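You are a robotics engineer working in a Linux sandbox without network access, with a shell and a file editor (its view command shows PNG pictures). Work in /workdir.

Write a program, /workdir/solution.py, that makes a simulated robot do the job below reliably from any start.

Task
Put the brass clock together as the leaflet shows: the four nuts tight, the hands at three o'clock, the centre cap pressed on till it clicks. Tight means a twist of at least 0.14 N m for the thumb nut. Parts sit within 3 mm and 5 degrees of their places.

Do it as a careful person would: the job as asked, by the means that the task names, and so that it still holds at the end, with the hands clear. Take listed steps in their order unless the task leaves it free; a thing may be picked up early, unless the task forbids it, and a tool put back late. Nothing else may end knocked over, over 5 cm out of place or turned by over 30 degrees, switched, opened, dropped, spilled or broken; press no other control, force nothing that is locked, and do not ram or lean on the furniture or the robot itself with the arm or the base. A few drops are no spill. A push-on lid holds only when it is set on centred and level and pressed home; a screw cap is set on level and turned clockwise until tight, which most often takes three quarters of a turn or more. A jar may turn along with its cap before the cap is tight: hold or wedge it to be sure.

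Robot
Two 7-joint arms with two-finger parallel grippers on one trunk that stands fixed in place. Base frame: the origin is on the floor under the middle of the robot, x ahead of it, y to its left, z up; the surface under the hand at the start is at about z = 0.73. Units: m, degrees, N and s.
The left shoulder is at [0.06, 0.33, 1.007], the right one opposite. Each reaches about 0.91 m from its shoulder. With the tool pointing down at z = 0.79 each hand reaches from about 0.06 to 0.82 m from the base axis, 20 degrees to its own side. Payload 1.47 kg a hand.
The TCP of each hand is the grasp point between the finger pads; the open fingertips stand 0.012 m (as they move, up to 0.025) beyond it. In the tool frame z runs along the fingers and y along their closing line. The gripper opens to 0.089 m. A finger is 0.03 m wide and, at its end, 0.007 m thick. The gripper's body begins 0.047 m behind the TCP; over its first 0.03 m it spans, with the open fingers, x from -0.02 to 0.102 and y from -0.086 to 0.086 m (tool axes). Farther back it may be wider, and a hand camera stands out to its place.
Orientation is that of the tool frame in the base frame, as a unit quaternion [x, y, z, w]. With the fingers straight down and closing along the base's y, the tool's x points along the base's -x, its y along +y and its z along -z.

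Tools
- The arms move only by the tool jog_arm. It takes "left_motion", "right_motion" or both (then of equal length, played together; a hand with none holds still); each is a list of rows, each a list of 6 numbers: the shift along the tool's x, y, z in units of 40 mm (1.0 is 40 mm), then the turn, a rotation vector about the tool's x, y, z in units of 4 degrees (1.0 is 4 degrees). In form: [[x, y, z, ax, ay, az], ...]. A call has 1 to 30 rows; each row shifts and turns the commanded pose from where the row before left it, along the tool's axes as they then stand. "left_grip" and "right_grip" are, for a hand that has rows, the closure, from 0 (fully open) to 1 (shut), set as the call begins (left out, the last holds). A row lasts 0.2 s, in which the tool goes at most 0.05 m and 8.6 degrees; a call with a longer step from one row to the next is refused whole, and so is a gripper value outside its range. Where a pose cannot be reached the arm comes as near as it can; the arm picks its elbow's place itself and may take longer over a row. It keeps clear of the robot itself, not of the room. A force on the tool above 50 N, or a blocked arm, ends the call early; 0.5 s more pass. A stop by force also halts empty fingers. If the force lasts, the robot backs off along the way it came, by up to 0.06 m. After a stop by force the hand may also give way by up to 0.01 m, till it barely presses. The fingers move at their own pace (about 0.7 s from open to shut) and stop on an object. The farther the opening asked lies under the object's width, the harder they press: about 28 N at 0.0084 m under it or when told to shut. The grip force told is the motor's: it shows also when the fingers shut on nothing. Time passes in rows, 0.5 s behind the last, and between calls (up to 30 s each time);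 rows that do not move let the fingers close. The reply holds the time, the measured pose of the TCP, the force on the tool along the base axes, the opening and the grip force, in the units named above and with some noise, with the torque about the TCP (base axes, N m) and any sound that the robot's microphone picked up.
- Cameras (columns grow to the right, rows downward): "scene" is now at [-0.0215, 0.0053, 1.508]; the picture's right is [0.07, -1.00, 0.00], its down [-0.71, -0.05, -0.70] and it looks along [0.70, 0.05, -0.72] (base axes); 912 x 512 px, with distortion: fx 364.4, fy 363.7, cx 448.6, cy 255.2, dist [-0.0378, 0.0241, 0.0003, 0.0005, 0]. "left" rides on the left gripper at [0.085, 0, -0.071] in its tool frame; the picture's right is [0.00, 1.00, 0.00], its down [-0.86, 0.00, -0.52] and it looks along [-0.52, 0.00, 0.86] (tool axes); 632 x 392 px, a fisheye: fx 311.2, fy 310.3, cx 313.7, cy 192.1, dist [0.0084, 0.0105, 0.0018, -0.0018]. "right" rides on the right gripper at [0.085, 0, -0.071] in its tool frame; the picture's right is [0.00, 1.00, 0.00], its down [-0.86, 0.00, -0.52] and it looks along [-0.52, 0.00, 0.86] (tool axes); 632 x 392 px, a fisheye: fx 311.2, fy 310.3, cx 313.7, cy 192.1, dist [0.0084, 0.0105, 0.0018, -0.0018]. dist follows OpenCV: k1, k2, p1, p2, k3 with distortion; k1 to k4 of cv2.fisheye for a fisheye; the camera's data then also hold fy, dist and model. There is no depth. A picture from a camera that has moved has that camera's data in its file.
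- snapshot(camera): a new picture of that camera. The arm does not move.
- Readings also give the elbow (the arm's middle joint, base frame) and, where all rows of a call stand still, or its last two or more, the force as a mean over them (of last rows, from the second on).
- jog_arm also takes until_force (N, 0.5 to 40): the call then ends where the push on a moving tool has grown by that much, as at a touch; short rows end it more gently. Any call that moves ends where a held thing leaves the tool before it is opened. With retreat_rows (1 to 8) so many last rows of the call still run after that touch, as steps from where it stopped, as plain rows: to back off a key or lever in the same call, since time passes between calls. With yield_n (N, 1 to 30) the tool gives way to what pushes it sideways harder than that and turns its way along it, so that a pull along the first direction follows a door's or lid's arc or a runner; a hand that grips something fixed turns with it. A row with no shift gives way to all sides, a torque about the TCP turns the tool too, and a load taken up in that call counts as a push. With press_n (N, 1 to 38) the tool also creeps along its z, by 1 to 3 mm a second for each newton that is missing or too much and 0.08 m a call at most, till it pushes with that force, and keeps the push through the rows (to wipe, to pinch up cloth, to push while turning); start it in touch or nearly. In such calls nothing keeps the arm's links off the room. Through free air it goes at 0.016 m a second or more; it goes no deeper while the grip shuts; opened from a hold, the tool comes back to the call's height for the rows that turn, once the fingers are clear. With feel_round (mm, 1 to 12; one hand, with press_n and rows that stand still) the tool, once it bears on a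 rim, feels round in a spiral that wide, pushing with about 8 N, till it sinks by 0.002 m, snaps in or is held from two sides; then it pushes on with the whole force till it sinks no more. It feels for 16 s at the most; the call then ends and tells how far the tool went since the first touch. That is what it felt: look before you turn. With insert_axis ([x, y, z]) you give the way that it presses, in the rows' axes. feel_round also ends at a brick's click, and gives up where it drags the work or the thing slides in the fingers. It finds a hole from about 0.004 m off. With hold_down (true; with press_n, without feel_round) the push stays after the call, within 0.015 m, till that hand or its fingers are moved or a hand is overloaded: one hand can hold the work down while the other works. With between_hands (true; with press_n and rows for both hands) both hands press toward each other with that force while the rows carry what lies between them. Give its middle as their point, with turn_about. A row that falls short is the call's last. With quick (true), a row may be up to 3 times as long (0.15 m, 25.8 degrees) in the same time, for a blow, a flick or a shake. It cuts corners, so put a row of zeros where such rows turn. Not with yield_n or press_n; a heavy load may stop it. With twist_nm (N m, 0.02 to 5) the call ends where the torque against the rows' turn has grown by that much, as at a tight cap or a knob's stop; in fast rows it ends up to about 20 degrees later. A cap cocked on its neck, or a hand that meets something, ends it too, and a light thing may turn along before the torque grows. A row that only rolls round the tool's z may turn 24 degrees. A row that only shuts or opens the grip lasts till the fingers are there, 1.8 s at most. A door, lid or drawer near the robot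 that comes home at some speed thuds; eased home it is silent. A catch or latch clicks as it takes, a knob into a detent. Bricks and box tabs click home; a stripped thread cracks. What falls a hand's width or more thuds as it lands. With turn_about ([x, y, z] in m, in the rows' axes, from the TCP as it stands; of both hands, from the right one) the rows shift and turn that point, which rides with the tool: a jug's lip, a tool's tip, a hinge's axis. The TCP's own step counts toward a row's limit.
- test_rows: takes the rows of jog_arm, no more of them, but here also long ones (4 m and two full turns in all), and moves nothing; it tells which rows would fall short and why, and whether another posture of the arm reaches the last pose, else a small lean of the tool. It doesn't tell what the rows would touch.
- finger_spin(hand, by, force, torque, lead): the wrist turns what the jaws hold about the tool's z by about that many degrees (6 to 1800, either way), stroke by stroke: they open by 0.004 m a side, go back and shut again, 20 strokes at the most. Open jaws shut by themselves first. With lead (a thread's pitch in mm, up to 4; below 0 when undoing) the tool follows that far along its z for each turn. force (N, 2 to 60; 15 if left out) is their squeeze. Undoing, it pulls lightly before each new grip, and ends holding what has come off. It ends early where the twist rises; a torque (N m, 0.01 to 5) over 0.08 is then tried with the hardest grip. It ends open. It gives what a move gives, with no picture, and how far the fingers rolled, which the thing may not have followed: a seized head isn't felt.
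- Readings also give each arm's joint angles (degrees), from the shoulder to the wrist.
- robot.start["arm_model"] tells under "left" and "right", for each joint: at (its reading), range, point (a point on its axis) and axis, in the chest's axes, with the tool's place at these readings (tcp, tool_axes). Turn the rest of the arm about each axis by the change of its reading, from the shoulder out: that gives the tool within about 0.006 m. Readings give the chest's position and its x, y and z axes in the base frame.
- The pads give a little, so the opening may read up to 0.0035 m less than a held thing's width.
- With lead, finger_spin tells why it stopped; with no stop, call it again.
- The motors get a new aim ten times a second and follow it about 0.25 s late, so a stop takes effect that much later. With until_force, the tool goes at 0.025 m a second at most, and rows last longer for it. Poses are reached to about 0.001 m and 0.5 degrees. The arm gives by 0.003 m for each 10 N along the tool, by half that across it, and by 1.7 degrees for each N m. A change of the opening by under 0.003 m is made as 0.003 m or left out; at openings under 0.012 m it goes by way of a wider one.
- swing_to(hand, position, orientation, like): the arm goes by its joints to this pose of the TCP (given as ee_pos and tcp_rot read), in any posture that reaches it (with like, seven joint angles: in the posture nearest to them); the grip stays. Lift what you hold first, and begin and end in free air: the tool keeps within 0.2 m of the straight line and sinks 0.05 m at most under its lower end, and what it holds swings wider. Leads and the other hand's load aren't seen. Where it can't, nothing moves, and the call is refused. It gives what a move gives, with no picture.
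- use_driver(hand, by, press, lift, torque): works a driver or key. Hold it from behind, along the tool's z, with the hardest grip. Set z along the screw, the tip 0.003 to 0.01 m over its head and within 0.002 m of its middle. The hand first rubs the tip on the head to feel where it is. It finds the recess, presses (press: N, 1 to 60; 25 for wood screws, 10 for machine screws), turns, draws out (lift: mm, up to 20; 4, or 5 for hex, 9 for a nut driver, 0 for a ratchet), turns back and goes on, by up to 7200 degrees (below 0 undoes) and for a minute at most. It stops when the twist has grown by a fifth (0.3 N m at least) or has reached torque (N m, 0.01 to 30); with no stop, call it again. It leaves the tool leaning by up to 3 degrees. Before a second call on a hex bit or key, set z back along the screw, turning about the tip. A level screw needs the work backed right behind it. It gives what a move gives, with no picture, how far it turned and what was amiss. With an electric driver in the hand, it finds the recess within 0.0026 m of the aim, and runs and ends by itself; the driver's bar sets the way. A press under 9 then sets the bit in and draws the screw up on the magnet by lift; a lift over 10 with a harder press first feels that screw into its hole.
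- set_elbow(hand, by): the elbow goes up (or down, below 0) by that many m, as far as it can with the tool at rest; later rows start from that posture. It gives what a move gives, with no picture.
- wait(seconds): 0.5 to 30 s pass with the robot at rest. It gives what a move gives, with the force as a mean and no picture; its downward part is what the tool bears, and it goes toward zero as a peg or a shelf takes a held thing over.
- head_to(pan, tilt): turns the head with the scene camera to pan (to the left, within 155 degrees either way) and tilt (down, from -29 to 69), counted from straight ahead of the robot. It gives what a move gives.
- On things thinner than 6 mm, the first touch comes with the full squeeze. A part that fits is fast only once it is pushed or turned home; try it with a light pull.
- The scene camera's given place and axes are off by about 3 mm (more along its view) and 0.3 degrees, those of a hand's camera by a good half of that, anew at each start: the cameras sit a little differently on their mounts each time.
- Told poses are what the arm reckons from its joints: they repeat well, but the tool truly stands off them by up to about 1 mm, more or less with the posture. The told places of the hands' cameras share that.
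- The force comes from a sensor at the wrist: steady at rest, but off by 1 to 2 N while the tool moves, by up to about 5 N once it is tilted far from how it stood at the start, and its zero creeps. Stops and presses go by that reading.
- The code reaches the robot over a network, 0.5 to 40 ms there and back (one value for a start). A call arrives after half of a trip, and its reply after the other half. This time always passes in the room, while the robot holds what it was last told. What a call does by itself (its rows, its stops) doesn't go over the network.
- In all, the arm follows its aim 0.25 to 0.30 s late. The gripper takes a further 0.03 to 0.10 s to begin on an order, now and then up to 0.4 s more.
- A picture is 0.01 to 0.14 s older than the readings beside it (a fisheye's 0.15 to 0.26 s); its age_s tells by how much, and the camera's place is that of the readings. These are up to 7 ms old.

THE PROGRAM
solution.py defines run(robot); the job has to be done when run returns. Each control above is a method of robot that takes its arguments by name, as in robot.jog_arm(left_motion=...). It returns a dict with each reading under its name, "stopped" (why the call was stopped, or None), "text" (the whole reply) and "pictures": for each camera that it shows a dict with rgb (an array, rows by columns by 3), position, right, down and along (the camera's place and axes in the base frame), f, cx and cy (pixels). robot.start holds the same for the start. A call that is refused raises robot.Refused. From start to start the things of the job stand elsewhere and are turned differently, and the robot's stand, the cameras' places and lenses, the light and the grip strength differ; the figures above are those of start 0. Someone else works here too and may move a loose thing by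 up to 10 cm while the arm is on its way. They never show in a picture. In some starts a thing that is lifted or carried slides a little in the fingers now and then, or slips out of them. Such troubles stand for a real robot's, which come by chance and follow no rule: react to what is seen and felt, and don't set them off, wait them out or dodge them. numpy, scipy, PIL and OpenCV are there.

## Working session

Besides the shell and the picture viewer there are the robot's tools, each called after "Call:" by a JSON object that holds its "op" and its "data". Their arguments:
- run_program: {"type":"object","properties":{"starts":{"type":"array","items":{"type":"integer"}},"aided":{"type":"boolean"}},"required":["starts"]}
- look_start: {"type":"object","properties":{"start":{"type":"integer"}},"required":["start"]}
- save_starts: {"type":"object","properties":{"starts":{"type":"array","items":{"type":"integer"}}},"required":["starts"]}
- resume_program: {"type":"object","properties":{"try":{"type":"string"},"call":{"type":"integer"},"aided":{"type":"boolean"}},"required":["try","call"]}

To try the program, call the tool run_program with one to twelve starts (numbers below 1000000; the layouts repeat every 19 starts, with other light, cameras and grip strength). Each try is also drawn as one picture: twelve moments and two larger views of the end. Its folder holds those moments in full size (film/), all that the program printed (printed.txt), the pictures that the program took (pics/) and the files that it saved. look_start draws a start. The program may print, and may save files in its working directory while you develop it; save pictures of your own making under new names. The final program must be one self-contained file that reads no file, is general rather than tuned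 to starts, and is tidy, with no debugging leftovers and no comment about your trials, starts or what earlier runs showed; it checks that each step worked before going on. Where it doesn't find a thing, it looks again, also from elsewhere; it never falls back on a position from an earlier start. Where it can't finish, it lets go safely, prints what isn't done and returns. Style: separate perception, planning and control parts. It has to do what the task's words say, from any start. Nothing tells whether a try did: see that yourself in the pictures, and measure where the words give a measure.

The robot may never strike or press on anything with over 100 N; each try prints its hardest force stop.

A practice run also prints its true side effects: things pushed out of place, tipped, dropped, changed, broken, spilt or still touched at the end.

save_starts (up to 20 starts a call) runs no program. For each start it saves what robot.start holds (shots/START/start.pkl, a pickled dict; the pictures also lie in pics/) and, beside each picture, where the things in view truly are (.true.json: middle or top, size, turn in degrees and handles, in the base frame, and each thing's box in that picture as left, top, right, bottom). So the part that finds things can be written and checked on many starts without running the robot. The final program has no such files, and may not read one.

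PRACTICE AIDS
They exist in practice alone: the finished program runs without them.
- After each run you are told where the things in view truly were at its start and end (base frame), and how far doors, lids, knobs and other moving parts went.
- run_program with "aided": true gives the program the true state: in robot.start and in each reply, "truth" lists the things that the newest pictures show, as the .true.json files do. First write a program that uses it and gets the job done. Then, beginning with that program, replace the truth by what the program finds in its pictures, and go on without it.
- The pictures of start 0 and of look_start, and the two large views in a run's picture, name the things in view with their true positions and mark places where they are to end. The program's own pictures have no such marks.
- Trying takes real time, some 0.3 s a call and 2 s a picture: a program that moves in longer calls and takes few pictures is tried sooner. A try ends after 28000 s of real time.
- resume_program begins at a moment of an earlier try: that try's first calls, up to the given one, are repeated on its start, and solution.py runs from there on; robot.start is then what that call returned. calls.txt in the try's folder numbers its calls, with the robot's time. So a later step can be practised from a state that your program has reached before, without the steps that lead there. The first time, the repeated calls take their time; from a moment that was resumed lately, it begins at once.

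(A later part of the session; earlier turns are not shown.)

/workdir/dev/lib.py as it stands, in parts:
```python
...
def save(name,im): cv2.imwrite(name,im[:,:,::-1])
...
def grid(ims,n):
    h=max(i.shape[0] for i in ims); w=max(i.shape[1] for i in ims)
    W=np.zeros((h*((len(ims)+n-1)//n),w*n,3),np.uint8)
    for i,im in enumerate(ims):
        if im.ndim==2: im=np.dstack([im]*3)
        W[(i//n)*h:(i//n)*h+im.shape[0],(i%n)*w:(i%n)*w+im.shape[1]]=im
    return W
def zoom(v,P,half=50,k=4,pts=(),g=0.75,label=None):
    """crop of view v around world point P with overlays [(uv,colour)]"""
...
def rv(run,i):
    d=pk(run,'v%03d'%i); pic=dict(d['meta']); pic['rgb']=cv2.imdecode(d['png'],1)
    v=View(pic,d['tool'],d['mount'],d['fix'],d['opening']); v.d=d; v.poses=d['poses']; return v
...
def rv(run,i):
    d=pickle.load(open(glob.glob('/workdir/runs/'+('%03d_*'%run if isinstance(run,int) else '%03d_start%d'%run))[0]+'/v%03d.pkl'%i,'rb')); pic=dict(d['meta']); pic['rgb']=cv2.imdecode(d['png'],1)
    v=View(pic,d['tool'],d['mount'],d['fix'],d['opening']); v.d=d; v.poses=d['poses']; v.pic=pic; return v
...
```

Call:
{"op": "run_program", "data": {"starts": [17], "aided": true}}

```text
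start 17: the program ran to its end; ended at 1837 s after 858 calls; force stops 0; side effects: skel dial on the floor; picture: runs/033_start17/film.png
truly, at the start (base frame, m): clock back plate middle [0.758, 0.033, 0.783], turned -93.0 degrees; spring barrel middle [0.698, 0.401, 0.767], turned -68.0 degrees; escape wheel middle [0.645, 0.283, 0.767], turned -68.0 degrees; clock anchor middle [0.613, 0.363, 0.767], turned -68.0 degrees; large clock wheel middle [0.734, 0.312, 0.767], turned -68.0 degrees; medium clock wheel middle [0.765, 0.234, 0.767], turned -68.0 degrees; hour wheel middle [0.675, 0.208, 0.752], turned -68.0 degrees; clock pillar middle [0.649, -0.118, 0.767], turned -98.0 degrees; clock pillar middle [0.643, -0.162, 0.767], turned -98.0 degrees; clock pillar middle [0.638, -0.207, 0.767], turned -98.0 degrees; clock pillar middle [0.632, -0.251, 0.767], turned -98.0 degrees; hour hand middle [0.605, -0.297, 0.748], turned -98.0 degrees; minute hand middle [0.606, -0.339, 0.748], turned -98.0 degrees; clock front plate middle [0.812, -0.138, 0.752], turned -88.0 degrees; clock dial middle [0.815, -0.324, 0.739], turned -73.0 degrees; thumb nut middle [0.592, -0.11, 0.75], turned -98.0 degrees
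truly, at the end (base frame, m): clock back plate middle [0.615, 0.02, 0.783], turned -90.0 degrees; spring barrel middle [0.698, 0.401, 0.767], turned -68.0 degrees; escape wheel middle [0.645, 0.283, 0.767], turned -68.0 degrees; clock anchor middle [0.613, 0.363, 0.767], turned -68.0 degrees; large clock wheel middle [0.734, 0.312, 0.767], turned -68.0 degrees; medium clock wheel middle [0.765, 0.234, 0.767], turned -68.0 degrees; hour wheel middle [0.675, 0.208, 0.752], turned -68.0 degrees; clock pillar middle [0.649, -0.118, 0.767], turned -98.0 degrees; clock pillar middle [0.643, -0.162, 0.767], turned -98.0 degrees; clock pillar middle [0.638, -0.207, 0.767], turned -98.0 degrees; clock pillar middle [0.632, -0.251, 0.767], turned -98.0 degrees; hour hand middle [0.597, -0.446, 0.736], turned 106.0 degrees; minute hand middle [0.606, -0.339, 0.748], turned -98.0 degrees; clock front plate middle [0.812, -0.138, 0.752], turned -88.0 degrees; clock dial middle [0.33, 0.9, 0.009], turned -144.0 degrees; thumb nut middle [0.592, -0.11, 0.75], turned -98.0 degrees
Setback: the cap is not where it was
Setback: the left arm was stopped: stopped in row 4 (left hand): the arm was blocked; the commanded pose is now the measured one
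Setback: the cap is not where it was
Setback: the nut 4 is not where it was
Setback: the nut 4 is not where it was
Setback: the right arm was stopped: stopped in row 4 (right hand): the arm was blocked; the commanded pose is now the measured one
Setback: the nut 4 is not where it was
Setback: the nut 4 is not where it was
Setback: there is no room for the dial
Setback: there is no room for the dial
Setback: there is no room for the dial
Setback: there is no room for the dial
Setback: there is no room for the dial
Setback: there is no room for the dial
Setback: there is no room for the dial
Setback: there is no room for the dial
Setback: there is no room for the dial
Setback: there is no room for the dial
Setback: there is no room for the dial
Setback: there is no room for the dial
Setback: there is no room for the dial
Setback: there is no room for the dial
Setback: there is no room for the dial
Setback: there is no room for the dial
Setback: the hour hand is not where it was
Setback: the hour hand is not where it was
Setback: the hour hand is not where it was
Setback: the right arm fell short of its target
Setback: the right arm fell short of its target
Setback: the right arm fell short of its target
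Setback: the hour hand is not where it was
Setback: the hour hand is not where it was
The clock is together.
```

```bash
cd /workdir; sed -n '22,400p' runs/033_start17/notes.txt | grep -v "   carry\|   in hand\|no room\| park " | cut -c1-210
```

```text
c61 v9 == done bring the back plate near t=104
c73 v12 calibrated right [0.82 -1.22 -0.45] [-0.16 0.18 0.11] (607.39 20.51 746.00 yaw -0.45) s0.88 n933 (607.39 20.51 746.00 yaw -0.45) s0.80 n916 (607.39 20.51 746.00 yaw -0.45) s0.89 n936
c73 v12 == done calibrate the right camera t=122
c73 v12 STATE cap (570.00 150.00 730.00 yaw 15.00) [([645.0, 283.0, 767.0], -68.0, 0)]
c76 v13 take cap right yaw 160 lean -35 (568.78 151.07 729.98 yaw 15.00) s0.80 n50 [-1.22 1.07 -0.02]
c84 v14   gripped w 14.8 off [0.21 0.64 -0.22] F [-0.10 -0.10 0.30] (569.76 150.75 730.03 yaw 15.00) s0.57 n37 moved [0.97 -0.32 0.03]
c89 v14   set down [-0.63 -0.48 -7.33] [0.10 0.00 -0.60] lean 88 (565.14 148.18 802.51 yaw -163.53 tilt 123.0)
c93 v14 FLIPPED cap (565.14 148.18 802.51 yaw -163.53 tilt 123.0)
c93 v14 SETBACK the cap is not where it was
c113 v18 find cap (581.16 142.51 730.00 yaw -0.00) s0.82 n50 (658.08 163.91 744.00 yaw 0.00) s0.52 n50 (565.14 148.18 744.00 yaw 0.00) s0.00 n0 was (565.14 148.18 802.51 yaw -163.53 tilt 123.0)
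c122 v21   examined cap (581.61 142.78 730.25 yaw 60.00 tilt 1.5) s1.00 n150 middle [581.47 142.68 736.75] heading -147
c125 v21   SWUNG left [-2.30 -6.70 -1.50 118.60 -0.30 68.10 -3.70] (499.70 359.70 1002.00 yaw 0.00 tilt 180.0)
c126 v21   SWUNG left [-21.40 22.60 51.20 90.90 -18.10 75.00 -57.70] (581.90 136.30 1002.00 yaw 0.00 tilt 180.0)
c135 v24   examined cap (581.68 142.81 729.97 yaw -140.17 tilt 1.7) s0.99 n149 middle [581.48 142.83 736.47] heading 174
c135 v24   holes None -0.17
c135 v24   found cap (581.68 142.81 730.00 yaw -140.17)
c135 v24 STATE cap (581.68 142.81 730.00 yaw -140.17) [([645.0, 283.0, 767.0], -68.0, 0)]
c139 v25 take cap left yaw 100 lean -35 (581.46 142.92 730.00 yaw -140.17) s0.80 n50 [-0.22 0.11 -0.00]
c147 v26   gripped w 14.8 off [-0.90 -0.75 0.43] F [-0.20 -0.50 -0.20] (580.84 144.09 729.99 yaw -140.17) s0.53 n34 moved [-0.62 1.17 -0.01]
c154 v26   SWUNG left [-74.00 74.70 74.30 115.50 -134.20 -27.60 48.20] (569.00 209.60 1002.20 yaw 119.81 tilt 92.0)
c155 v26   SWUNG left [-74.00 74.70 74.30 115.50 -134.20 -27.60 48.20] (569.00 209.60 1002.20 yaw 119.81 tilt 92.0)
c158 v26   set down [-0.94 1.19 15.42] [0.20 -0.30 -0.20] lean 88 (582.80 185.31 805.45 yaw 61.29 tilt 122.8)
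c159 v26   SOUND heard: thud
c160 v26 SETBACK the left arm was stopped: stopped in row 4 (left hand): the arm was blocked; the commanded pose is now the measured one
c164 v26 STATE cap (582.80 185.31 805.45 yaw 61.29 tilt 122.8) [([645.0, 283.0, 767.0], -68.0, 0)]
c167 v26   SWUNG left [-4.50 -6.70 0.40 118.50 0.20 68.20 -4.00] (499.90 360.50 1002.10 yaw 0.00 tilt 180.0)
c168 v26   SWUNG left [-23.80 8.60 38.60 102.90 -5.90 70.20 -42.70] (560.70 222.10 1001.70 yaw 0.00 tilt 180.0)
c171 v27 take cap left yaw -59 lean -35 (582.80 185.31 805.45 yaw 61.29 tilt 122.8) s0.00 n50 [0.00 0.00 0.00]
c171 v27 SETBACK the cap is not where it was
c189 v31 find cap (589.04 174.90 730.00 yaw 0.00) s0.92 n50 (658.54 165.86 744.00 yaw 0.00) s0.46 n50 (582.80 185.31 744.00 yaw 0.00) s0.00 n0 was (582.80 185.31 805.45 yaw 61.29 tilt 122.8)
c198 v34   examined cap (589.18 174.82 729.52 yaw -120.01 tilt 2.1) s0.95 n150 middle [589.29 175.03 736.02] heading 62
c201 v34   SWUNG left [-1.40 -6.70 -2.30 118.50 -0.40 68.20 -3.60] (499.70 359.90 1001.90 yaw 0.00 tilt 180.0)
c202 v34   SWUNG left [-23.90 21.60 49.60 91.50 -16.80 74.60 -58.20] (590.20 167.70 1001.70 yaw 0.00 tilt 180.0)
c211 v37   examined cap (589.41 175.09 730.18 yaw -120.18 tilt 0.6) s0.99 n149 middle [589.34 175.10 736.68] heading 172
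c211 v37   holes None -0.15
c211 v37   found cap (589.41 175.09 730.00 yaw -120.18)
c211 v37 STATE cap (589.41 175.09 730.00 yaw -120.18) [([645.0, 283.0, 767.0], -68.0, 0)]
c214 v38 take cap left yaw -15 lean 0 (589.59 175.11 730.00 yaw -120.18) s0.62 n50 [0.19 0.02 -0.00]
c222 v39   gripped w 14.8 off [0.41 0.60 -0.17] F [-0.30 -0.40 -0.40] (589.80 174.35 730.01 yaw -120.18) s0.70 n33 moved [0.20 -0.76 0.01]
c222 v39 RECOVERED cap (589.80 174.35 730.01 yaw -120.18) [([645.0, 283.0, 767.0], -68.0, 0)]
c225 v39 == done flip 0 cap t=453
c225 v39 STATE nut 4 (572.22 -240.18 744.00 yaw -7.52) [([606.0, -339.0, 748.0], -98.0, 0), ([592.0, -110.0, 750.0], -98.0, 0)]
c230 v40 take nut 4 right yaw 4 lean -35 (574.11 -243.08 743.95 yaw -7.52) s0.88 n73 [1.89 -2.90 -0.05]
c238 v41   gripped w 21.6 off [0.07 -0.59 -1.00] F [-0.20 -0.70 -0.30] (573.86 -242.43 743.96 yaw -7.52) s0.81 n32 moved [-0.26 0.65 -0.04]
c243 v41   set down [-1.02 -1.46 -7.04] [0.40 -0.40 -0.90] lean 88 (701.74 -284.95 804.00 yaw 59.64 tilt 122.7)
c247 v41 FLIPPED nut 4 (701.74 -284.95 804.00 yaw 59.64 tilt 122.7)
c247 v41 SETBACK the nut 4 is not where it was
c253 v41   SWUNG right [-4.50 -6.60 0.70 118.40 0.00 68.30 -4.00] (499.80 -359.70 1002.10 yaw 0.00 tilt 180.0)
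c254 v41   SWUNG right [-4.60 -6.60 0.70 118.40 0.00 68.30 -4.00] (499.80 -359.60 1001.90 yaw 0.00 tilt 180.0)
c270 v45 find nut 4 (713.91 -267.47 730.00 yaw -0.00) s0.96 n75 (701.74 -284.95 744.00 yaw 0.00) s0.00 n0 (597.43 -345.33 744.00 yaw 0.00) s0.45 n74 was (701.74 -284.95 804.00 yaw 59.64 tilt 122.7)
c273 v45   SWUNG right [-3.80 -6.80 0.10 118.70 -0.20 67.90 -3.70] (499.80 -359.50 1001.20 yaw 0.00 tilt 180.0)
c274 v45   SWUNG right [23.80 49.40 -44.20 47.20 32.10 92.60 57.30] (717.50 -273.50 1001.90 yaw 0.00 tilt 180.0)
c283 v48   examined nut 4 (714.19 -267.80 730.35 yaw -0.05 tilt 4.9) s0.82 n241 middle [714.07 -267.28 736.68] heading 104
c292 v51   examined nut 4 (714.30 -266.67 730.28 yaw -40.40 tilt 3.0) s0.78 n240 middle [714.08 -266.92 736.62] heading -131
c292 v51 STATE nut 4 (713.91 -267.47 730.00 yaw -0.00) [([606.0, -339.0, 748.0], -98.0, 0), ([592.0, -110.0, 750.0], -98.0, 0)]
c295 v52 take nut 4 right yaw -93 lean -35 (713.85 -267.41 730.06 yaw -0.00) s0.86 n73 [-0.06 0.06 0.06]
c303 v53   gripped w 21.6 off [-0.68 0.29 -0.88] F [0.30 -0.40 -0.60] (713.90 -267.55 729.99 yaw -0.00) s0.76 n70 moved [0.06 -0.13 -0.01]
c308 v53   set down [-0.14 -1.21 -7.41] [0.20 -0.30 -1.00] lean 88 (711.68 -314.94 804.68 yaw 164.36 tilt 123.0)
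c312 v53 FLIPPED nut 4 (711.68 -314.94 804.68 yaw 164.36 tilt 123.0)
c312 v53 SETBACK the nut 4 is not where it was
c331 v57 find nut 4 (715.10 -301.35 730.00 yaw -0.00) s0.96 n74 (711.68 -314.94 744.00 yaw 0.00) s0.00 n0 (597.16 -346.82 744.00 yaw 0.00) s0.42 n71 was (711.68 -314.94 804.68 yaw 164.36 tilt 123.0)
c340 v60   examined nut 4 (715.56 -300.59 730.50 yaw -179.45 tilt 5.6) s0.77 n239 middle [715.16 -301.06 736.82] heading -131
c349 v63   examined nut 4 (715.14 -301.91 730.57 yaw 40.56 tilt 4.5) s0.76 n240 middle [714.94 -301.46 736.90] heading 113
c349 v63 STATE nut 4 (715.10 -301.35 730.00 yaw -0.00) [([606.0, -339.0, 748.0], -98.0, 0), ([592.0, -110.0, 750.0], -98.0, 0)]
c352 v64 take nut 4 right yaw -93 lean -35 (714.62 -301.37 730.05 yaw -0.00) s0.86 n73 [-0.48 -0.02 0.05]
c360 v65   gripped w 22.0 off [0.14 -0.03 -0.30] F [-0.10 -0.20 -0.50] (714.89 -300.65 730.01 yaw -0.00) s0.85 n71 moved [0.27 0.72 0.01]
c365 v65   set down [0.68 -0.72 -2.96] [0.10 -0.30 -1.10] lean 88 (710.24 -254.69 803.10 yaw -179.96 tilt 123.2)
c367 v65 SETBACK the right arm was stopped: stopped in row 4 (right hand): the arm was blocked; the commanded pose is now the measured one
c371 v65 STATE nut 4 (710.24 -254.69 803.10 yaw -179.96 tilt 123.2) [([606.0, -339.0, 748.0], -98.0, 0), ([592.0, -110.0, 750.0], -98.0, 0)]
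c375 v66 take nut 4 right yaw -93 lean -45 (710.24 -254.69 803.10 yaw -179.96 tilt 123.2) s0.00 n100 [0.00 0.00 0.00]
c375 v66 SETBACK the nut 4 is not where it was
c393 v70 find nut 4 (706.91 -276.45 730.00 yaw -0.00) s0.76 n74 (710.24 -254.69 744.00 yaw 0.00) s0.00 n0 (650.69 -147.47 744.00 yaw 0.00) s0.42 n74 was (710.24 -254.69 803.10 yaw -179.96 tilt 123.2)
c396 v70   SWUNG right [-4.30 -6.50 0.50 118.30 -0.10 68.50 -3.80] (500.00 -360.10 1002.30 yaw 0.00 tilt 180.0)
c397 v70   SWUNG right [25.80 46.90 -45.20 52.60 31.00 90.60 56.80] (709.90 -282.40 1001.80 yaw 0.00 tilt 180.0)
c406 v73   examined nut 4 (708.61 -276.69 743.31 yaw -92.20 tilt 177.9) s0.85 n324 middle [708.40 -276.58 736.96] heading 154
c415 v76   examined nut 4 (708.58 -276.79 743.30 yaw -135.18 tilt 178.2) s0.85 n324 middle [708.45 -276.65 736.95] heading 132
c415 v76   found nut 4 (708.58 -276.79 743.30 yaw -135.18 tilt 178.2)
c415 v76 STATE nut 4 (708.58 -276.79 743.30 yaw -135.18 tilt 178.2) [([606.0, -339.0, 748.0], -98.0, 0), ([592.0, -110.0, 750.0], -98.0, 0)]
c418 v77 take nut 4 right yaw 13 lean -5 (708.91 -276.98 743.31 yaw -134.74 tilt 178.2) s0.88 n108 [0.33 -0.19 0.02]
c426 v78   gripped w 21.6 off [0.16 -0.58 -0.48] F [-0.20 -0.20 -0.60] (709.37 -275.99 743.34 yaw -133.27 tilt 178.2) s0.75 n85 moved [0.46 0.99 0.04]
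c431 v78   set down [0.66 -0.42 1.64] [-0.20 0.10 -1.10] lean 65 (681.75 -474.32 744.00 yaw -134.75 tilt 110.7)
c435 v78 SETBACK the nut 4 is not where it was
c454 v82 find nut 4 (686.81 -455.80 730.00 yaw -0.00) s0.96 n75 (681.75 -474.32 744.00 yaw 0.00) s0.00 n0 (630.23 -355.76 744.00 yaw -0.00) s0.32 n75 was (681.75 -474.32 744.00 yaw -134.75 tilt 110.7)
c457 v82   SWUNG right [-2.20 -6.50 -1.60 118.30 -0.30 68.40 -3.90] (499.90 -359.90 1001.60 yaw 0.00 tilt 180.0)
c458 v82   SWUNG right [15.70 45.90 -53.30 58.90 35.20 89.30 53.80] (687.70 -462.90 1002.60 yaw 0.00 tilt 180.0)
c467 v85   examined nut 4 (687.74 -456.20 730.23 yaw 39.81 tilt 6.4) s0.72 n239 middle [687.36 -455.60 736.54] heading 122
c476 v88   examined nut 4 (687.04 -455.23 730.24 yaw 19.97 tilt 1.9) s0.76 n239 middle [687.13 -455.41 736.58] heading -64
c476 v88 STATE nut 4 (686.81 -455.80 730.00 yaw -0.00) [([606.0, -339.0, 748.0], -98.0, 0), ([592.0, -110.0, 750.0], -98.0, 0)]
c479 v89 take nut 4 right yaw -15 lean 0 (687.14 -455.52 730.06 yaw -0.00) s0.86 n74 [0.33 0.29 0.06]
c487 v90   gripped w 21.6 off [-0.11 -0.69 -0.03] F [0.00 0.00 -0.40] (687.36 -454.75 730.04 yaw -0.00) s0.97 n68 moved [0.22 0.76 0.04]
c487 v90 RECOVERED nut 4 (687.36 -454.75 730.04 yaw -0.00) [([606.0, -339.0, 748.0], -98.0, 0), ([592.0, -110.0, 750.0], -98.0, 0)]
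c490 v90 == done flip 1 nut 4 t=1042
c490 v90 STATE dial (815.71 -321.01 730.00 yaw 17.07) [([815.0, -324.0, 739.0], -73.0, 0)]
c493 v91 take dial right yaw 107 lean -36 (815.16 -323.62 729.94 yaw 17.09) s0.95 n360 [-0.55 -2.61 -0.06]
c501 v92   gripped w 19.1 off [0.51 0.03 -0.38] F [0.10 0.10 -1.20] (815.75 -321.94 730.44 yaw 18.53) s0.49 n318 moved [0.59 1.68 0.44]
c504 v92 STATE dial (815.46 -322.71 852.21 yaw 18.53) [([816.0, -322.0, 861.0], -71.0, 0)]
c506 v92 STATE dial (815.46 -322.61 852.01 yaw 18.53) [([816.0, -322.0, 861.0], -71.0, 0)]
c508 v92 STATE dial (815.46 -322.61 852.01 yaw 18.53) [([816.0, -322.0, 861.0], -71.0, 0)]
c510 v92 STATE dial (815.46 -322.71 852.01 yaw 18.53) [([816.0, -322.0, 861.0], -71.0, 0)]
c512 v92 STATE dial (815.36 -322.71 852.01 yaw 18.53) [([816.0, -322.0, 861.0], -71.0, 0)]
c514 v92 STATE dial (815.46 -322.61 852.01 yaw 18.53) [([816.0, -322.0, 861.0], -71.0, 0)]
c516 v92 STATE dial (815.46 -322.71 852.01 yaw 18.53) [([816.0, -322.0, 861.0], -71.0, 0)]
c516 v92 GAVE UP
c546 v92 STATE hour hand (589.17 -291.34 744.00 yaw -7.52) [([605.0, -297.0, 748.0], -98.0, 0)]
c550 v93 take hour hand right yaw 4 lean 65 (590.24 -294.17 744.00 yaw -7.60) s0.75 n80 [1.08 -2.83 0.00]
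c551 v93   SOUND heard: thud, thud, thud
c558 v94   gripped w 13.3 off [-0.02 -0.26 -0.14] F [0.20 -0.30 -0.90] (591.49 -293.46 743.97 yaw -14.60) s0.86 n64 moved [1.25 0.71 -0.03]
c563 v94   set down [0.17 0.13 -2.66] [0.10 -0.30 0.30] lean -45 (711.61 -376.87 764.78 yaw -135.56 tilt 110.0)
c567 v94 FLIPPED hour hand (711.61 -376.87 764.78 yaw -135.56 tilt 110.0)
c567 v94 SETBACK the hour hand is not where it was
c586 v98 find hour hand (696.49 -411.10 730.00 yaw -120.62) s0.92 n83 (711.61 -376.87 744.00 yaw 0.00) s0.00 n0 (634.75 -358.67 744.00 yaw 179.46) s0.29 n31 was (711.61 -376.87 764.78 yaw -135.56 tilt 110.0)
c589 v98   SWUNG right [-1.70 -6.50 -2.00 118.30 -0.40 68.40 -3.50] (500.00 -360.20 1001.80 yaw 0.00 tilt 180.0)
c590 v98   SWUNG right [16.30 49.10 -54.90 53.80 38.40 92.10 52.30] (701.10 -435.20 1002.70 yaw 0.00 tilt 180.0)
c599 v101   examined hour hand (696.58 -411.87 730.09 yaw -121.21 tilt 4.9) s0.87 n292 middle [696.35 -411.63 733.83] heading 134
c608 v104   examined hour hand (696.59 -411.73 729.85 yaw -121.38 tilt 1.7) s0.90 n293 middle [696.49 -411.67 733.60] heading 146
c608 v104   found hour hand (696.59 -411.73 730.00 yaw -121.38)
c608 v104 STATE hour hand (696.59 -411.73 730.00 yaw -121.38) [([689.0, -426.0, 734.0], 149.0, 0)]
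c611 v105 take hour hand right yaw 80 lean 65 (696.23 -411.31 730.00 yaw -120.21) s0.88 n83 [-0.36 0.42 0.00]
c619 v106   gripped w 13.0 off [-0.12 0.29 0.16] F [0.60 0.00 -0.30] (696.21 -411.40 730.01 yaw -119.32) s0.84 n49 moved [-0.02 -0.09 0.01]
c625 v106   set down [-0.67 -0.24 -7.83] [0.30 -0.10 -0.20] lean -45 (612.24 -437.28 766.23 yaw 29.68 tilt 110.1)
c629 v106 FLIPPED hour hand (612.24 -437.28 766.23 yaw 29.68 tilt 110.1)
c629 v106 SETBACK the hour hand is not where it was
c648 v110 find hour hand (620.79 -427.63 730.00 yaw 45.31) s0.91 n81 (612.24 -437.28 744.00 yaw 0.00) s0.00 n0 (631.70 -360.04 744.00 yaw 93.39) s0.35 n82 was (612.24 -437.28 766.23 yaw 29.68 tilt 110.1)
c657 v113   examined hour hand (620.90 -427.73 730.52 yaw 45.89 tilt 1.9) s0.91 n301 middle [620.81 -427.64 734.26] heading 133
c666 v115   SWUNG right [-9.00 -6.80 4.80 118.50 0.70 68.20 -4.60] (499.50 -360.10 1002.20 yaw 0.00 tilt 180.0)
c667 v115   SWUNG right [32.50 -31.20 -42.50 146.30 -44.90 27.80 32.50] (510.60 -408.80 1002.40 yaw 170.12 tilt 145.0)
c670 v116   examined hour hand (621.00 -428.06 730.17 yaw 46.31 tilt 2.0) s0.92 n302 middle [620.88 -428.00 733.92] heading 152
c670 v116   found hour hand (621.00 -428.06 730.00 yaw 46.31)
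c670 v116 STATE hour hand (621.00 -428.06 730.00 yaw 46.31) [([631.0, -418.0, 734.0], -44.0, 0)]
c673 v117 take hour hand right yaw 80 lean 65 (620.41 -427.01 729.99 yaw 45.23) s0.98 n81 [-0.58 1.05 -0.01]
c681 v118   gripped w 13.7 off [0.39 -0.34 0.85] F [0.70 -0.70 0.00] (619.75 -427.03 730.01 yaw 45.63) s0.98 n45 moved [-0.66 -0.03 0.01]
c689 v118   SWUNG right [99.00 -8.50 -131.20 114.10 44.70 61.00 76.10] (563.10 -499.40 1002.50 yaw 48.18 tilt 135.0)
c690 v118   SWUNG right [99.00 -8.50 -131.20 114.10 44.70 61.00 76.10] (563.10 -499.40 1002.50 yaw 48.18 tilt 135.0)
c693 v118   set down [1.00 -0.07 -6.69] [0.70 -0.30 -0.30] lean -45 (582.35 -477.38 767.15 yaw -165.11 tilt 110.3)
c697 v118 FLIPPED hour hand (582.35 -477.38 767.15 yaw -165.11 tilt 110.3)
c697 v118 SETBACK the hour hand is not where it was
c703 v118   SWUNG right [-3.40 -6.70 -0.40 118.30 -0.10 68.30 -4.00] (500.30 -360.20 1002.90 yaw 0.00 tilt 180.0)
c704 v118   SWUNG right [-3.30 -6.60 -0.60 118.30 -0.10 68.30 -4.00] (500.20 -360.40 1002.70 yaw 0.00 tilt 180.0)
c720 v122 find hour hand (574.42 -487.07 730.00 yaw 96.48) s0.89 n83 (582.35 -477.38 744.00 yaw 0.00) s0.00 n0 (631.08 -361.24 744.00 yaw -175.03) s0.39 n83 was (582.35 -477.38 767.15 yaw -165.11 tilt 110.3)
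c729 v125   examined hour hand (573.97 -487.29 737.48 yaw 42.19 tilt 176.5) s0.87 n302 middle [573.76 -487.21 733.74] heading 161
c738 v127   SWUNG right [-7.30 -6.60 3.10 118.40 0.50 68.20 -4.30] (500.10 -360.80 1001.80 yaw 0.00 tilt 180.0)
c739 v127   SWUNG right [25.10 -40.50 -41.70 151.10 -50.70 33.20 36.30] (466.20 -454.50 1002.20 yaw 162.99 tilt 145.0)
c742 v128   examined hour hand (573.91 -487.28 737.61 yaw 57.86 tilt 177.7) s0.87 n301 middle [573.77 -487.25 733.86] heading 169
c742 v128   found hour hand (573.91 -487.28 737.61 yaw 57.86 tilt 177.7)
c742 v128 STATE hour hand (573.91 -487.28 737.61 yaw 57.86 tilt 177.7) [([571.0, -474.0, 734.0], -170.0, 180)]
c748 v128   SWUNG right [-1.50 -6.50 -2.20 118.20 -0.40 68.50 -3.60] (500.00 -360.10 1002.00 yaw 0.00 tilt 180.0)
c749 v128   SWUNG right [3.00 52.40 21.00 39.40 -47.90 108.30 -62.50] (688.60 -354.20 1002.30 yaw -105.44 tilt 144.2)
c752 v128   set down [0.17 -0.13 -7.49] [0.50 -0.30 -0.20] lean -36 (730.00 -370.00 730.00 yaw -15.00)
c759 v129 take hour hand right yaw 84 lean 65 (573.66 -487.05 737.61 yaw 57.26 tilt 177.7) s0.92 n101 [-0.25 0.22 0.01]
c767 v130   gripped w 13.3 off [0.49 0.05 0.30] F [0.60 -0.40 0.80] (573.46 -486.18 737.61 yaw 56.97 tilt 177.7) s0.43 n83 moved [-0.21 0.87 0.01]
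c772 v130   set down [-0.84 -0.57 -1.59] [0.60 -0.40 0.70] lean -45 (591.53 -463.19 763.42 yaw 105.08 tilt 70.5)
c774 v130 SETBACK the right arm fell short of its target
c778 v130 SETBACK the right arm fell short of its target
c782 v130 SETBACK the right arm fell short of its target
c785 v130 STATE hour hand (591.53 -463.19 763.42 yaw 105.08 tilt 70.5) [([611.0, -463.0, 734.0], 175.0, 180)]
c788 v131 take hour hand right yaw -64 lean 55 (592.69 -463.40 763.43 yaw 105.12 tilt 70.5) s0.04 n89 [1.15 -0.22 0.00]
c788 v131 SETBACK the hour hand is not where it was
c806 v135 find hour hand (610.05 -476.41 730.00 yaw 79.98) s0.72 n83 (591.53 -463.19 744.00 yaw 0.00) s0.00 n0 (631.49 -360.63 744.00 yaw -174.94) s0.37 n83 was (591.53 -463.19 763.42 yaw 105.08 tilt 70.5)
c815 v138   examined hour hand (609.86 -476.82 737.37 yaw 26.34 tilt 177.3) s0.88 n298 middle [609.72 -476.72 733.62] heading 146
c818 v138   SWUNG right [-3.90 -6.80 0.10 118.60 -0.20 68.00 -3.90] (499.90 -360.50 1001.70 yaw 0.00 tilt 180.0)
c819 v138   SWUNG right [24.80 27.20 -52.50 86.20 21.80 77.30 55.50] (610.50 -483.90 1002.20 yaw 0.00 tilt 180.0)
c828 v141   examined hour hand (609.82 -476.87 737.23 yaw -136.50 tilt 178.1) s0.88 n301 middle [609.87 -476.76 733.48] heading 64
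c828 v141   found hour hand (609.82 -476.87 737.23 yaw -136.50 tilt 178.1)
c828 v141 STATE hour hand (609.82 -476.87 737.23 yaw -136.50 tilt 178.1) [([611.0, -463.0, 734.0], 175.0, 180)]
c831 v141   SWUNG right [-3.00 -6.40 -0.80 118.20 -0.20 68.40 -3.70] (500.20 -359.60 1001.80 yaw 0.00 tilt 180.0)
c832 v141   SWUNG right [-90.50 40.50 69.00 90.80 2.70 73.10 -92.00] (563.30 -570.90 1001.50 yaw -115.90 tilt 140.0)
c835 v142 take hour hand right yaw 64 lean 65 (609.80 -476.40 737.23 yaw -136.36 tilt 178.1) s0.90 n101 [-0.01 0.47 -0.01]
c843 v143   gripped w 13.3 off [0.28 -0.51 0.26] F [0.90 -0.40 0.10] (609.31 -476.23 737.21 yaw -137.02 tilt 178.2) s0.81 n73 moved [-0.50 0.17 -0.03]
c848 v143   set down [0.15 -0.05 0.39] [0.80 -0.40 0.40] lean -45 (591.23 -443.34 762.17 yaw 89.90 tilt 71.7)
c852 v143 SETBACK the hour hand is not where it was
c852 v143 GAVE UP
c858 v143 END []
```

```bash
cd /workdir && cat > /tmp/nut2.py <<'EOF'
exec(open('/workdir/dev/lib.py').read())
ims=[]; run=(33,17)
for i,P in ((22,[581.6,142.8,736]),(24,[581.6,142.8,736]),(37,[589.4,175,736]),(49,[714,-267,737]),(51,[714,-267,737]),(74,[708.5,-276.7,737]),(86,[687,-455,737]),(88,[687,-455,737]),(139,[610,-470,734]),(141,[610,-470,734]),(142,[610,-470,734]),(143,[610,-470,734])):
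    ims.append(zoom(rv(run,i),P,40 if i<100 else 80,4 if i<100 else 2,label='%d'%(i)))
save('/tmp/a.png',cv2.resize(grid(ims,4),None,fx=.75,fy=.75))
EOF
python /tmp/nut2.py; awk '$1==773||$1==774||$1==776||$1==778||$1==782||$1==785 {print; getline; print}' runs/033_start17/log.txt | cut -c1-900
```

```text
773 jog_arm {'right_motion': 1, 'right_grip': 0.7637795275590551}
   time_s: 1654.9 | left_ee_pos: [0.5001, 0.3598, 0.9598] | left_tcp_rot: [1.0, -0.002, 0.003, -0.001] | left_force: [-0.6, 0.2, -1.4] | left_mean force: [-0.53, 0.2, -1.42] | left_wrist_torque: [-0.04, -0.13, -0.02] | left_grip_width: 0.0889 | left_gripper_force: 0.1 | left_joint angles: [-0.8, -5.0, -3.0, 123.9, -0.4, 60.9, -3.8] | right_ee_pos: [0.6005, -0.4848, 0.7701] | right_tcp_rot: [0.783, -0.49, -0.325, -0.204] | right_force: [0.6, -0.4, 0.3] | right_mean force: [0.6, -0.38, 0.34] | right_wrist_torque: [0.01, 0.01, 0.05] | right_grip_width: 0.0212 | right_gripper_force: 0.0 | right_joint angles: [-29.6, 66.5, 4.9, 50.6, 21.7, 99.8, 34.5] | hardest press of base, trunk or arm so far: 75 N | stops so far: 3
774 jog_arm {'right_motion': 11}
   time_s: 1657.3 | left_ee_pos: [0.5001, 0.3598, 0.9598] | left_tcp_rot: [1.0, -0.002, 0.003, -0.001] | left_force: [-0.4, 0.3, -1.2] | left_wrist_torque: [-0.06, -0.09, -0.01] | left_grip_width: 0.0889 | left_gripper_force: 0.1 | left_joint angles: [-0.8, -5.0, -3.0, 123.9, -0.4, 60.9, -3.8] | right_ee_pos: [0.6108, -0.5085, 0.7959] | right_tcp_rot: [0.783, -0.49, -0.324, -0.204] | right_force: [0.5, -0.5, -0.2] | right_wrist_torque: [0.07, 0.04, 0.04] | right_grip_width: 0.0212 | right_gripper_force: 0.2 | right_joint angles: [-30.6, 80.3, 6.6, 21.4, 20.8, 114.7, 39.4] | right hand out of reach, approached as far as the arm can: row 9 (row 9: the arm is stretched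; short by 0.005 m and 0.0 degrees) | hardest press of base, trunk or arm so far: 75 N | stops so far: 3
776 wait {'seconds': 0.5}
   time_s: 1659.3 | left_ee_pos: [0.5001, 0.3599, 0.9598] | left_tcp_rot: [1.0, -0.002, 0.003, -0.001] | left_force: [-0.5, 0.3, -1.1] | left_mean force: [-0.43, 0.34, -1.26] | left_wrist_torque: [-0.05, -0.11, -0.01] | left_grip_width: 0.0889 | left_gripper_force: 0.1 | left_joint angles: [-0.8, -5.0, -3.0, 123.9, -0.4, 60.9, -3.8] | right_ee_pos: [0.6106, -0.5081, 0.7966] | right_tcp_rot: [0.783, -0.491, -0.323, -0.204] | right_force: [0.7, -0.4, 0.2] | right_mean force: [0.73, -0.37, 0.18] | right_wrist_torque: [0.02, 0.03, 0.06] | right_grip_width: 0.0212 | right_gripper_force: 0.0 | right_joint angles: [-30.5, 80.1, 6.7, 21.7, 20.7, 114.6, 39.4] | hardest press of base, trunk or arm so far: 75 N | stops so far: 3
778 jog_arm {'right_motion': 17}
   time_s: 1662.8 | left_ee_pos: [0.5001, 0.3599, 0.9598] | left_tcp_rot: [1.0, -0.002, 0.003, -0.001] | left_force: [-0.3, 0.3, -1.2] | left_wrist_torque: [-0.06, -0.09, -0.01] | left_grip_width: 0.0889 | left_gripper_force: 0.1 | left_joint angles: [-0.8, -5.0, -3.0, 123.9, -0.4, 60.9, -3.8] | right_ee_pos: [0.6091, -0.5077, 0.8467] | right_tcp_rot: [0.783, -0.491, -0.322, -0.205] | right_force: [0.4, -0.2, 0.3] | right_wrist_torque: [0.0, -0.01, 0.04] | right_grip_width: 0.0281 | right_gripper_force: 0.1 | right_joint angles: [-31.0, 76.0, 7.8, 21.4, 20.7, 118.5, 41.7] | right hand out of reach, approached as far as the arm can: row 10 (row 10: the arm is stretched; short by 0.008 m and 0.0 degrees) | hardest press of base, trunk or arm so far: 75 N | stops so far: 3
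782 jog_arm {'right_motion': 9}
   time_s: 1667.8 | left_ee_pos: [0.5002, 0.3599, 0.9598] | left_tcp_rot: [1.0, -0.002, 0.003, -0.001] | left_force: [-0.1, 0.2, -1.4] | left_wrist_torque: [-0.04, -0.05, -0.01] | left_grip_width: 0.0889 | left_gripper_force: 0.0 | left_joint angles: [-0.8, -5.0, -3.0, 123.9, -0.4, 60.9, -3.8] | right_ee_pos: [0.6077, -0.5063, 0.8781] | right_tcp_rot: [0.782, -0.492, -0.321, -0.206] | right_force: [0.5, -0.2, 0.4] | right_wrist_torque: [-0.01, 0.01, 0.05] | right_grip_width: 0.0353 | right_gripper_force: 0.0 | right_joint angles: [-33.8, 71.9, 18.7, 24.9, 12.5, 118.5, 45.0] | right hand out of reach, approached as far as the arm can: row 7 (row 7: the arm is stretched; short by 0.006 m and 0.0 degrees) | hardest press of base, trunk or arm so far: 75 N | stops so far: 3
785 jog_arm {'right_motion': 3}
   time_s: 1671.2 | left_ee_pos: [0.5001, 0.3598, 0.9598] | left_tcp_rot: [1.0, -0.002, 0.003, -0.001] | left_force: [-0.6, 0.4, -1.3] | left_wrist_torque: [-0.08, -0.13, -0.01] | left_grip_width: 0.0889 | left_gripper_force: 0.0 | left_joint angles: [-0.8, -5.0, -3.0, 123.9, -0.4, 60.9, -3.8] | right_ee_pos: [0.6065, -0.5061, 0.8894] | right_tcp_rot: [0.782, -0.493, -0.321, -0.206] | right_force: [0.7, -0.3, 0.1] | right_wrist_torque: [0.02, 0.03, 0.06] | right_grip_width: 0.0353 | right_gripper_force: 0.0 | right_joint angles: [-34.4, 72.1, 23.3, 23.3, 9.0, 119.8, 46.6] | hardest press of base, trunk or arm so far: 75 N | stops so far: 3
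```

View /tmp/a.png

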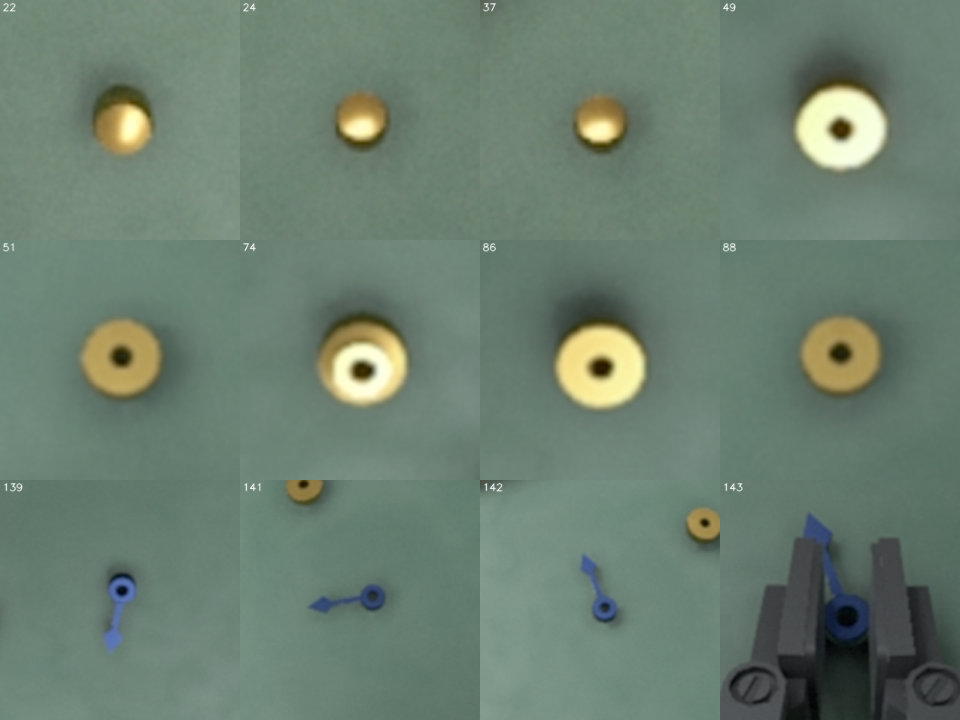

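```bash
cd /workdir && for f in runs/0[12][0-9]_*/notes.txt runs/032_*/notes.txt; do if ! grep -q DROP $f; then grep -H -B3 "LOST" $f | grep "LOST\|gripped\|take " | cut -c1-150; fi; done; grep -l "slipped" runs/*/printed.txt | tr '\n' ' '
```

```text
runs/019_start11/notes.txt:c184 v19 LOST anchor (659.85 25.03 847.69 yaw -107.58)
runs/019_start11/notes.txt:c537 v75 LOST nut 1 (583.97 -112.19 853.40 yaw -0.78)
runs/019_start4/notes.txt-c403 v64   gripped w 22.0 off [0.23 0.04 -0.42] F [1.00 -0.90 2.30] (610.07 -155.32 743.28 yaw 0.31) s0.91 n70 moved [-0.03 
runs/019_start4/notes.txt:c406 v64 LOST nut 2 (610.26 -155.28 770.51 yaw 0.31)
runs/019_start4/notes.txt:c569 v82 LOST dial (618.99 3.10 804.01 yaw 1.68)
runs/019_start6/notes.txt-c534 v51   gripped w 14.8 off [0.29 -0.69 0.07] F [0.50 0.20 0.70] (637.37 -143.26 743.08 yaw -0.11) s0.81 n57 moved [-0.51 
runs/019_start6/notes.txt:c537 v51 LOST pillar 2 (637.29 -143.87 772.62 yaw -0.11)
runs/019_start7/notes.txt:c603 v86 LOST dial (608.83 19.58 797.55 yaw -2.96)
runs/020_start11/notes.txt-c130 v20   gripped w 20.8 off [-0.21 -0.06 0.83] F [-0.10 0.10 0.80] (765.14 -312.76 729.92 yaw 16.56) s0.84 n268 moved [-0
runs/020_start11/notes.txt:c134 v20 LOST dial (745.17 -353.29 820.73 yaw 16.56)
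runs/020_start11/notes.txt-c320 v53   gripped w 15.2 off [-0.79 -0.46 -0.41] F [0.20 0.80 0.80] (643.09 -113.16 744.00 yaw -0.85) s0.85 n59 moved [-0.
runs/020_start11/notes.txt:c323 v53 LOST pillar 1 (643.34 -112.92 773.34 yaw -0.85)
runs/021_start14/notes.txt-c145 v24   gripped w 10.1 off [0.35 0.11 0.39] F [0.30 0.00 0.20] (776.00 423.77 744.00 yaw 12.96) s0.81 n118 moved [0.26 -
runs/021_start14/notes.txt:c148 v24 LOST barrel (775.15 423.20 852.41 yaw 12.98 tilt 0.1)
runs/021_start14/notes.txt-c191 v32   gripped w 9.5 off [-0.11 0.11 -0.32] F [0.60 0.20 0.50] (796.36 331.47 743.95 yaw 12.96) s0.73 n98 moved [-0.69 
runs/021_start14/notes.txt:c193 v32 LOST large wheel (796.65 331.31 771.80 yaw 13.00 tilt 0.2)
runs/021_start14/notes.txt:c558 v88 LOST nut 3 (539.69 75.44 803.33 yaw 162.74 tilt 1.9)
runs/022_start15/notes.txt-c227 v39   gripped w 9.6 off [1.02 0.36 -0.29] F [-0.30 0.20 -0.20] (717.58 294.39 743.85 yaw -22.45) s0.74 n103 moved [0.4
runs/022_start15/notes.txt:c230 v39 LOST large wheel (717.02 294.53 850.55 yaw -22.47 tilt 0.1)
runs/022_start16/notes.txt-c204 v34   gripped w 9.6 off [-0.39 0.23 -0.38] F [-0.40 -0.20 -0.30] (842.98 292.05 743.99 yaw 32.01) s0.74 n65 moved [-0.
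runs/022_start16/notes.txt:c207 v34 LOST medium wheel (843.85 291.73 834.58 yaw 32.00 tilt 0.2)
runs/022_start17/notes.txt-c485 v76   gripped w 22.0 off [0.29 -0.14 0.05] F [0.00 -0.20 -0.70] (580.04 -198.65 743.99 yaw -7.56) s0.94 n70 moved [-0.
runs/022_start17/notes.txt:c488 v76 LOST nut 3 (579.98 -198.35 774.45 yaw -7.58 tilt 0.2)
runs/028_start101/notes.txt:c95 v14 LOST anchor (637.60 82.34 851.33 yaw -105.28 tilt 0.2)
runs/028_start101/notes.txt:c279 v51 LOST anchor (597.95 494.90 772.79 yaw 149.10 tilt 100.8)
runs/028_start104/notes.txt:c41 v7 LOST cap (580.07 140.96 741.79 yaw 30.11 tilt 0.1)
runs/028_start104/notes.txt-c583 v93   gripped w 21.8 off [0.09 0.25 0.01] F [-0.80 0.40 0.40] (772.17 -312.56 730.15 yaw -7.30) s0.85 n298 moved [-0.
runs/028_start104/notes.txt:c587 v93 LOST dial (772.03 -312.56 848.75 yaw -7.24 tilt 0.1)
runs/028_start105/notes.txt:c309 v50 LOST pillar 3 (611.55 -146.39 853.28 yaw 3.39 tilt 0.1)
runs/028_start109/notes.txt-c87 v14   gripped w 9.6 off [-0.50 0.21 -0.23] F [0.00 0.40 0.30] (684.58 402.26 743.99 yaw -73.69) s0.83 n88 moved [-0.40
runs/028_start109/notes.txt:c90 v14 LOST anchor (685.20 402.20 831.65 yaw -73.69 tilt 0.3)
runs/028_start109/notes.txt-c467 v80   gripped w 22.0 off [-0.30 0.02 -0.07] F [-0.60 0.10 0.90] (619.97 -81.11 730.08 yaw 40.70) s0.93 n70 moved [-0.
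runs/028_start109/notes.txt:c469 v80 LOST nut 1 (620.05 -81.48 758.51 yaw 40.65)
runs/028_start109/notes.txt-c526 v88   gripped w 22.0 off [0.35 -1.07 0.77] F [-0.20 1.00 0.50] (599.72 -179.59 743.97 yaw -4.30) s0.91 n69 moved [-0.
runs/028_start109/notes.txt:c529 v88 LOST nut 2 (600.38 -179.91 774.54 yaw -4.20 tilt 0.1)
runs/028_start109/notes.txt-c621 v101   gripped w 21.2 off [0.02 0.01 0.29] F [0.30 1.00 0.50] (593.42 -270.67 743.95 yaw -4.30) s0.94 n65 moved [-0.1
runs/028_start109/notes.txt:c625 v101 LOST nut 4 (594.08 -270.81 840.74 yaw -4.18 tilt 0.2)
runs/029_start109/notes.txt:c498 v88 LOST nut 1 (603.43 -135.86 774.12 yaw -4.17 tilt 0.1)
runs/029_start109/notes.txt-c535 v93   gripped w 22.0 off [0.23 -0.12 -0.47] F [-0.10 0.30 0.80] (621.41 -81.40 730.07 yaw 10.70) s0.93 n70 moved [0.1
runs/029_start109/notes.txt:c537 v93 LOST nut 1 (620.95 -81.37 758.80 yaw 10.60 tilt 0.1)
runs/032_start207/notes.txt:c145 v24 LOST barrel (667.38 305.36 784.95 yaw 11.98 tilt 0.3)
runs/021_start14/printed.txt runs/022_start15/printed.txt runs/022_start16/printed.txt runs/022_start17/printed.txt runs/025_start29/printed.txt runs/028_start101/printed.txt runs/028_start104/printed.txt runs/028_start105/printed.txt runs/028_start109/printed.txt runs/029_start109/printed.txt runs/030_start200/printed.txt runs/030_start205/printed.txt runs/030_start207/printed.txt runs/030_start208/printed.txt runs/031_start8/printed.txt runs/032_start207/printed.txt 
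```

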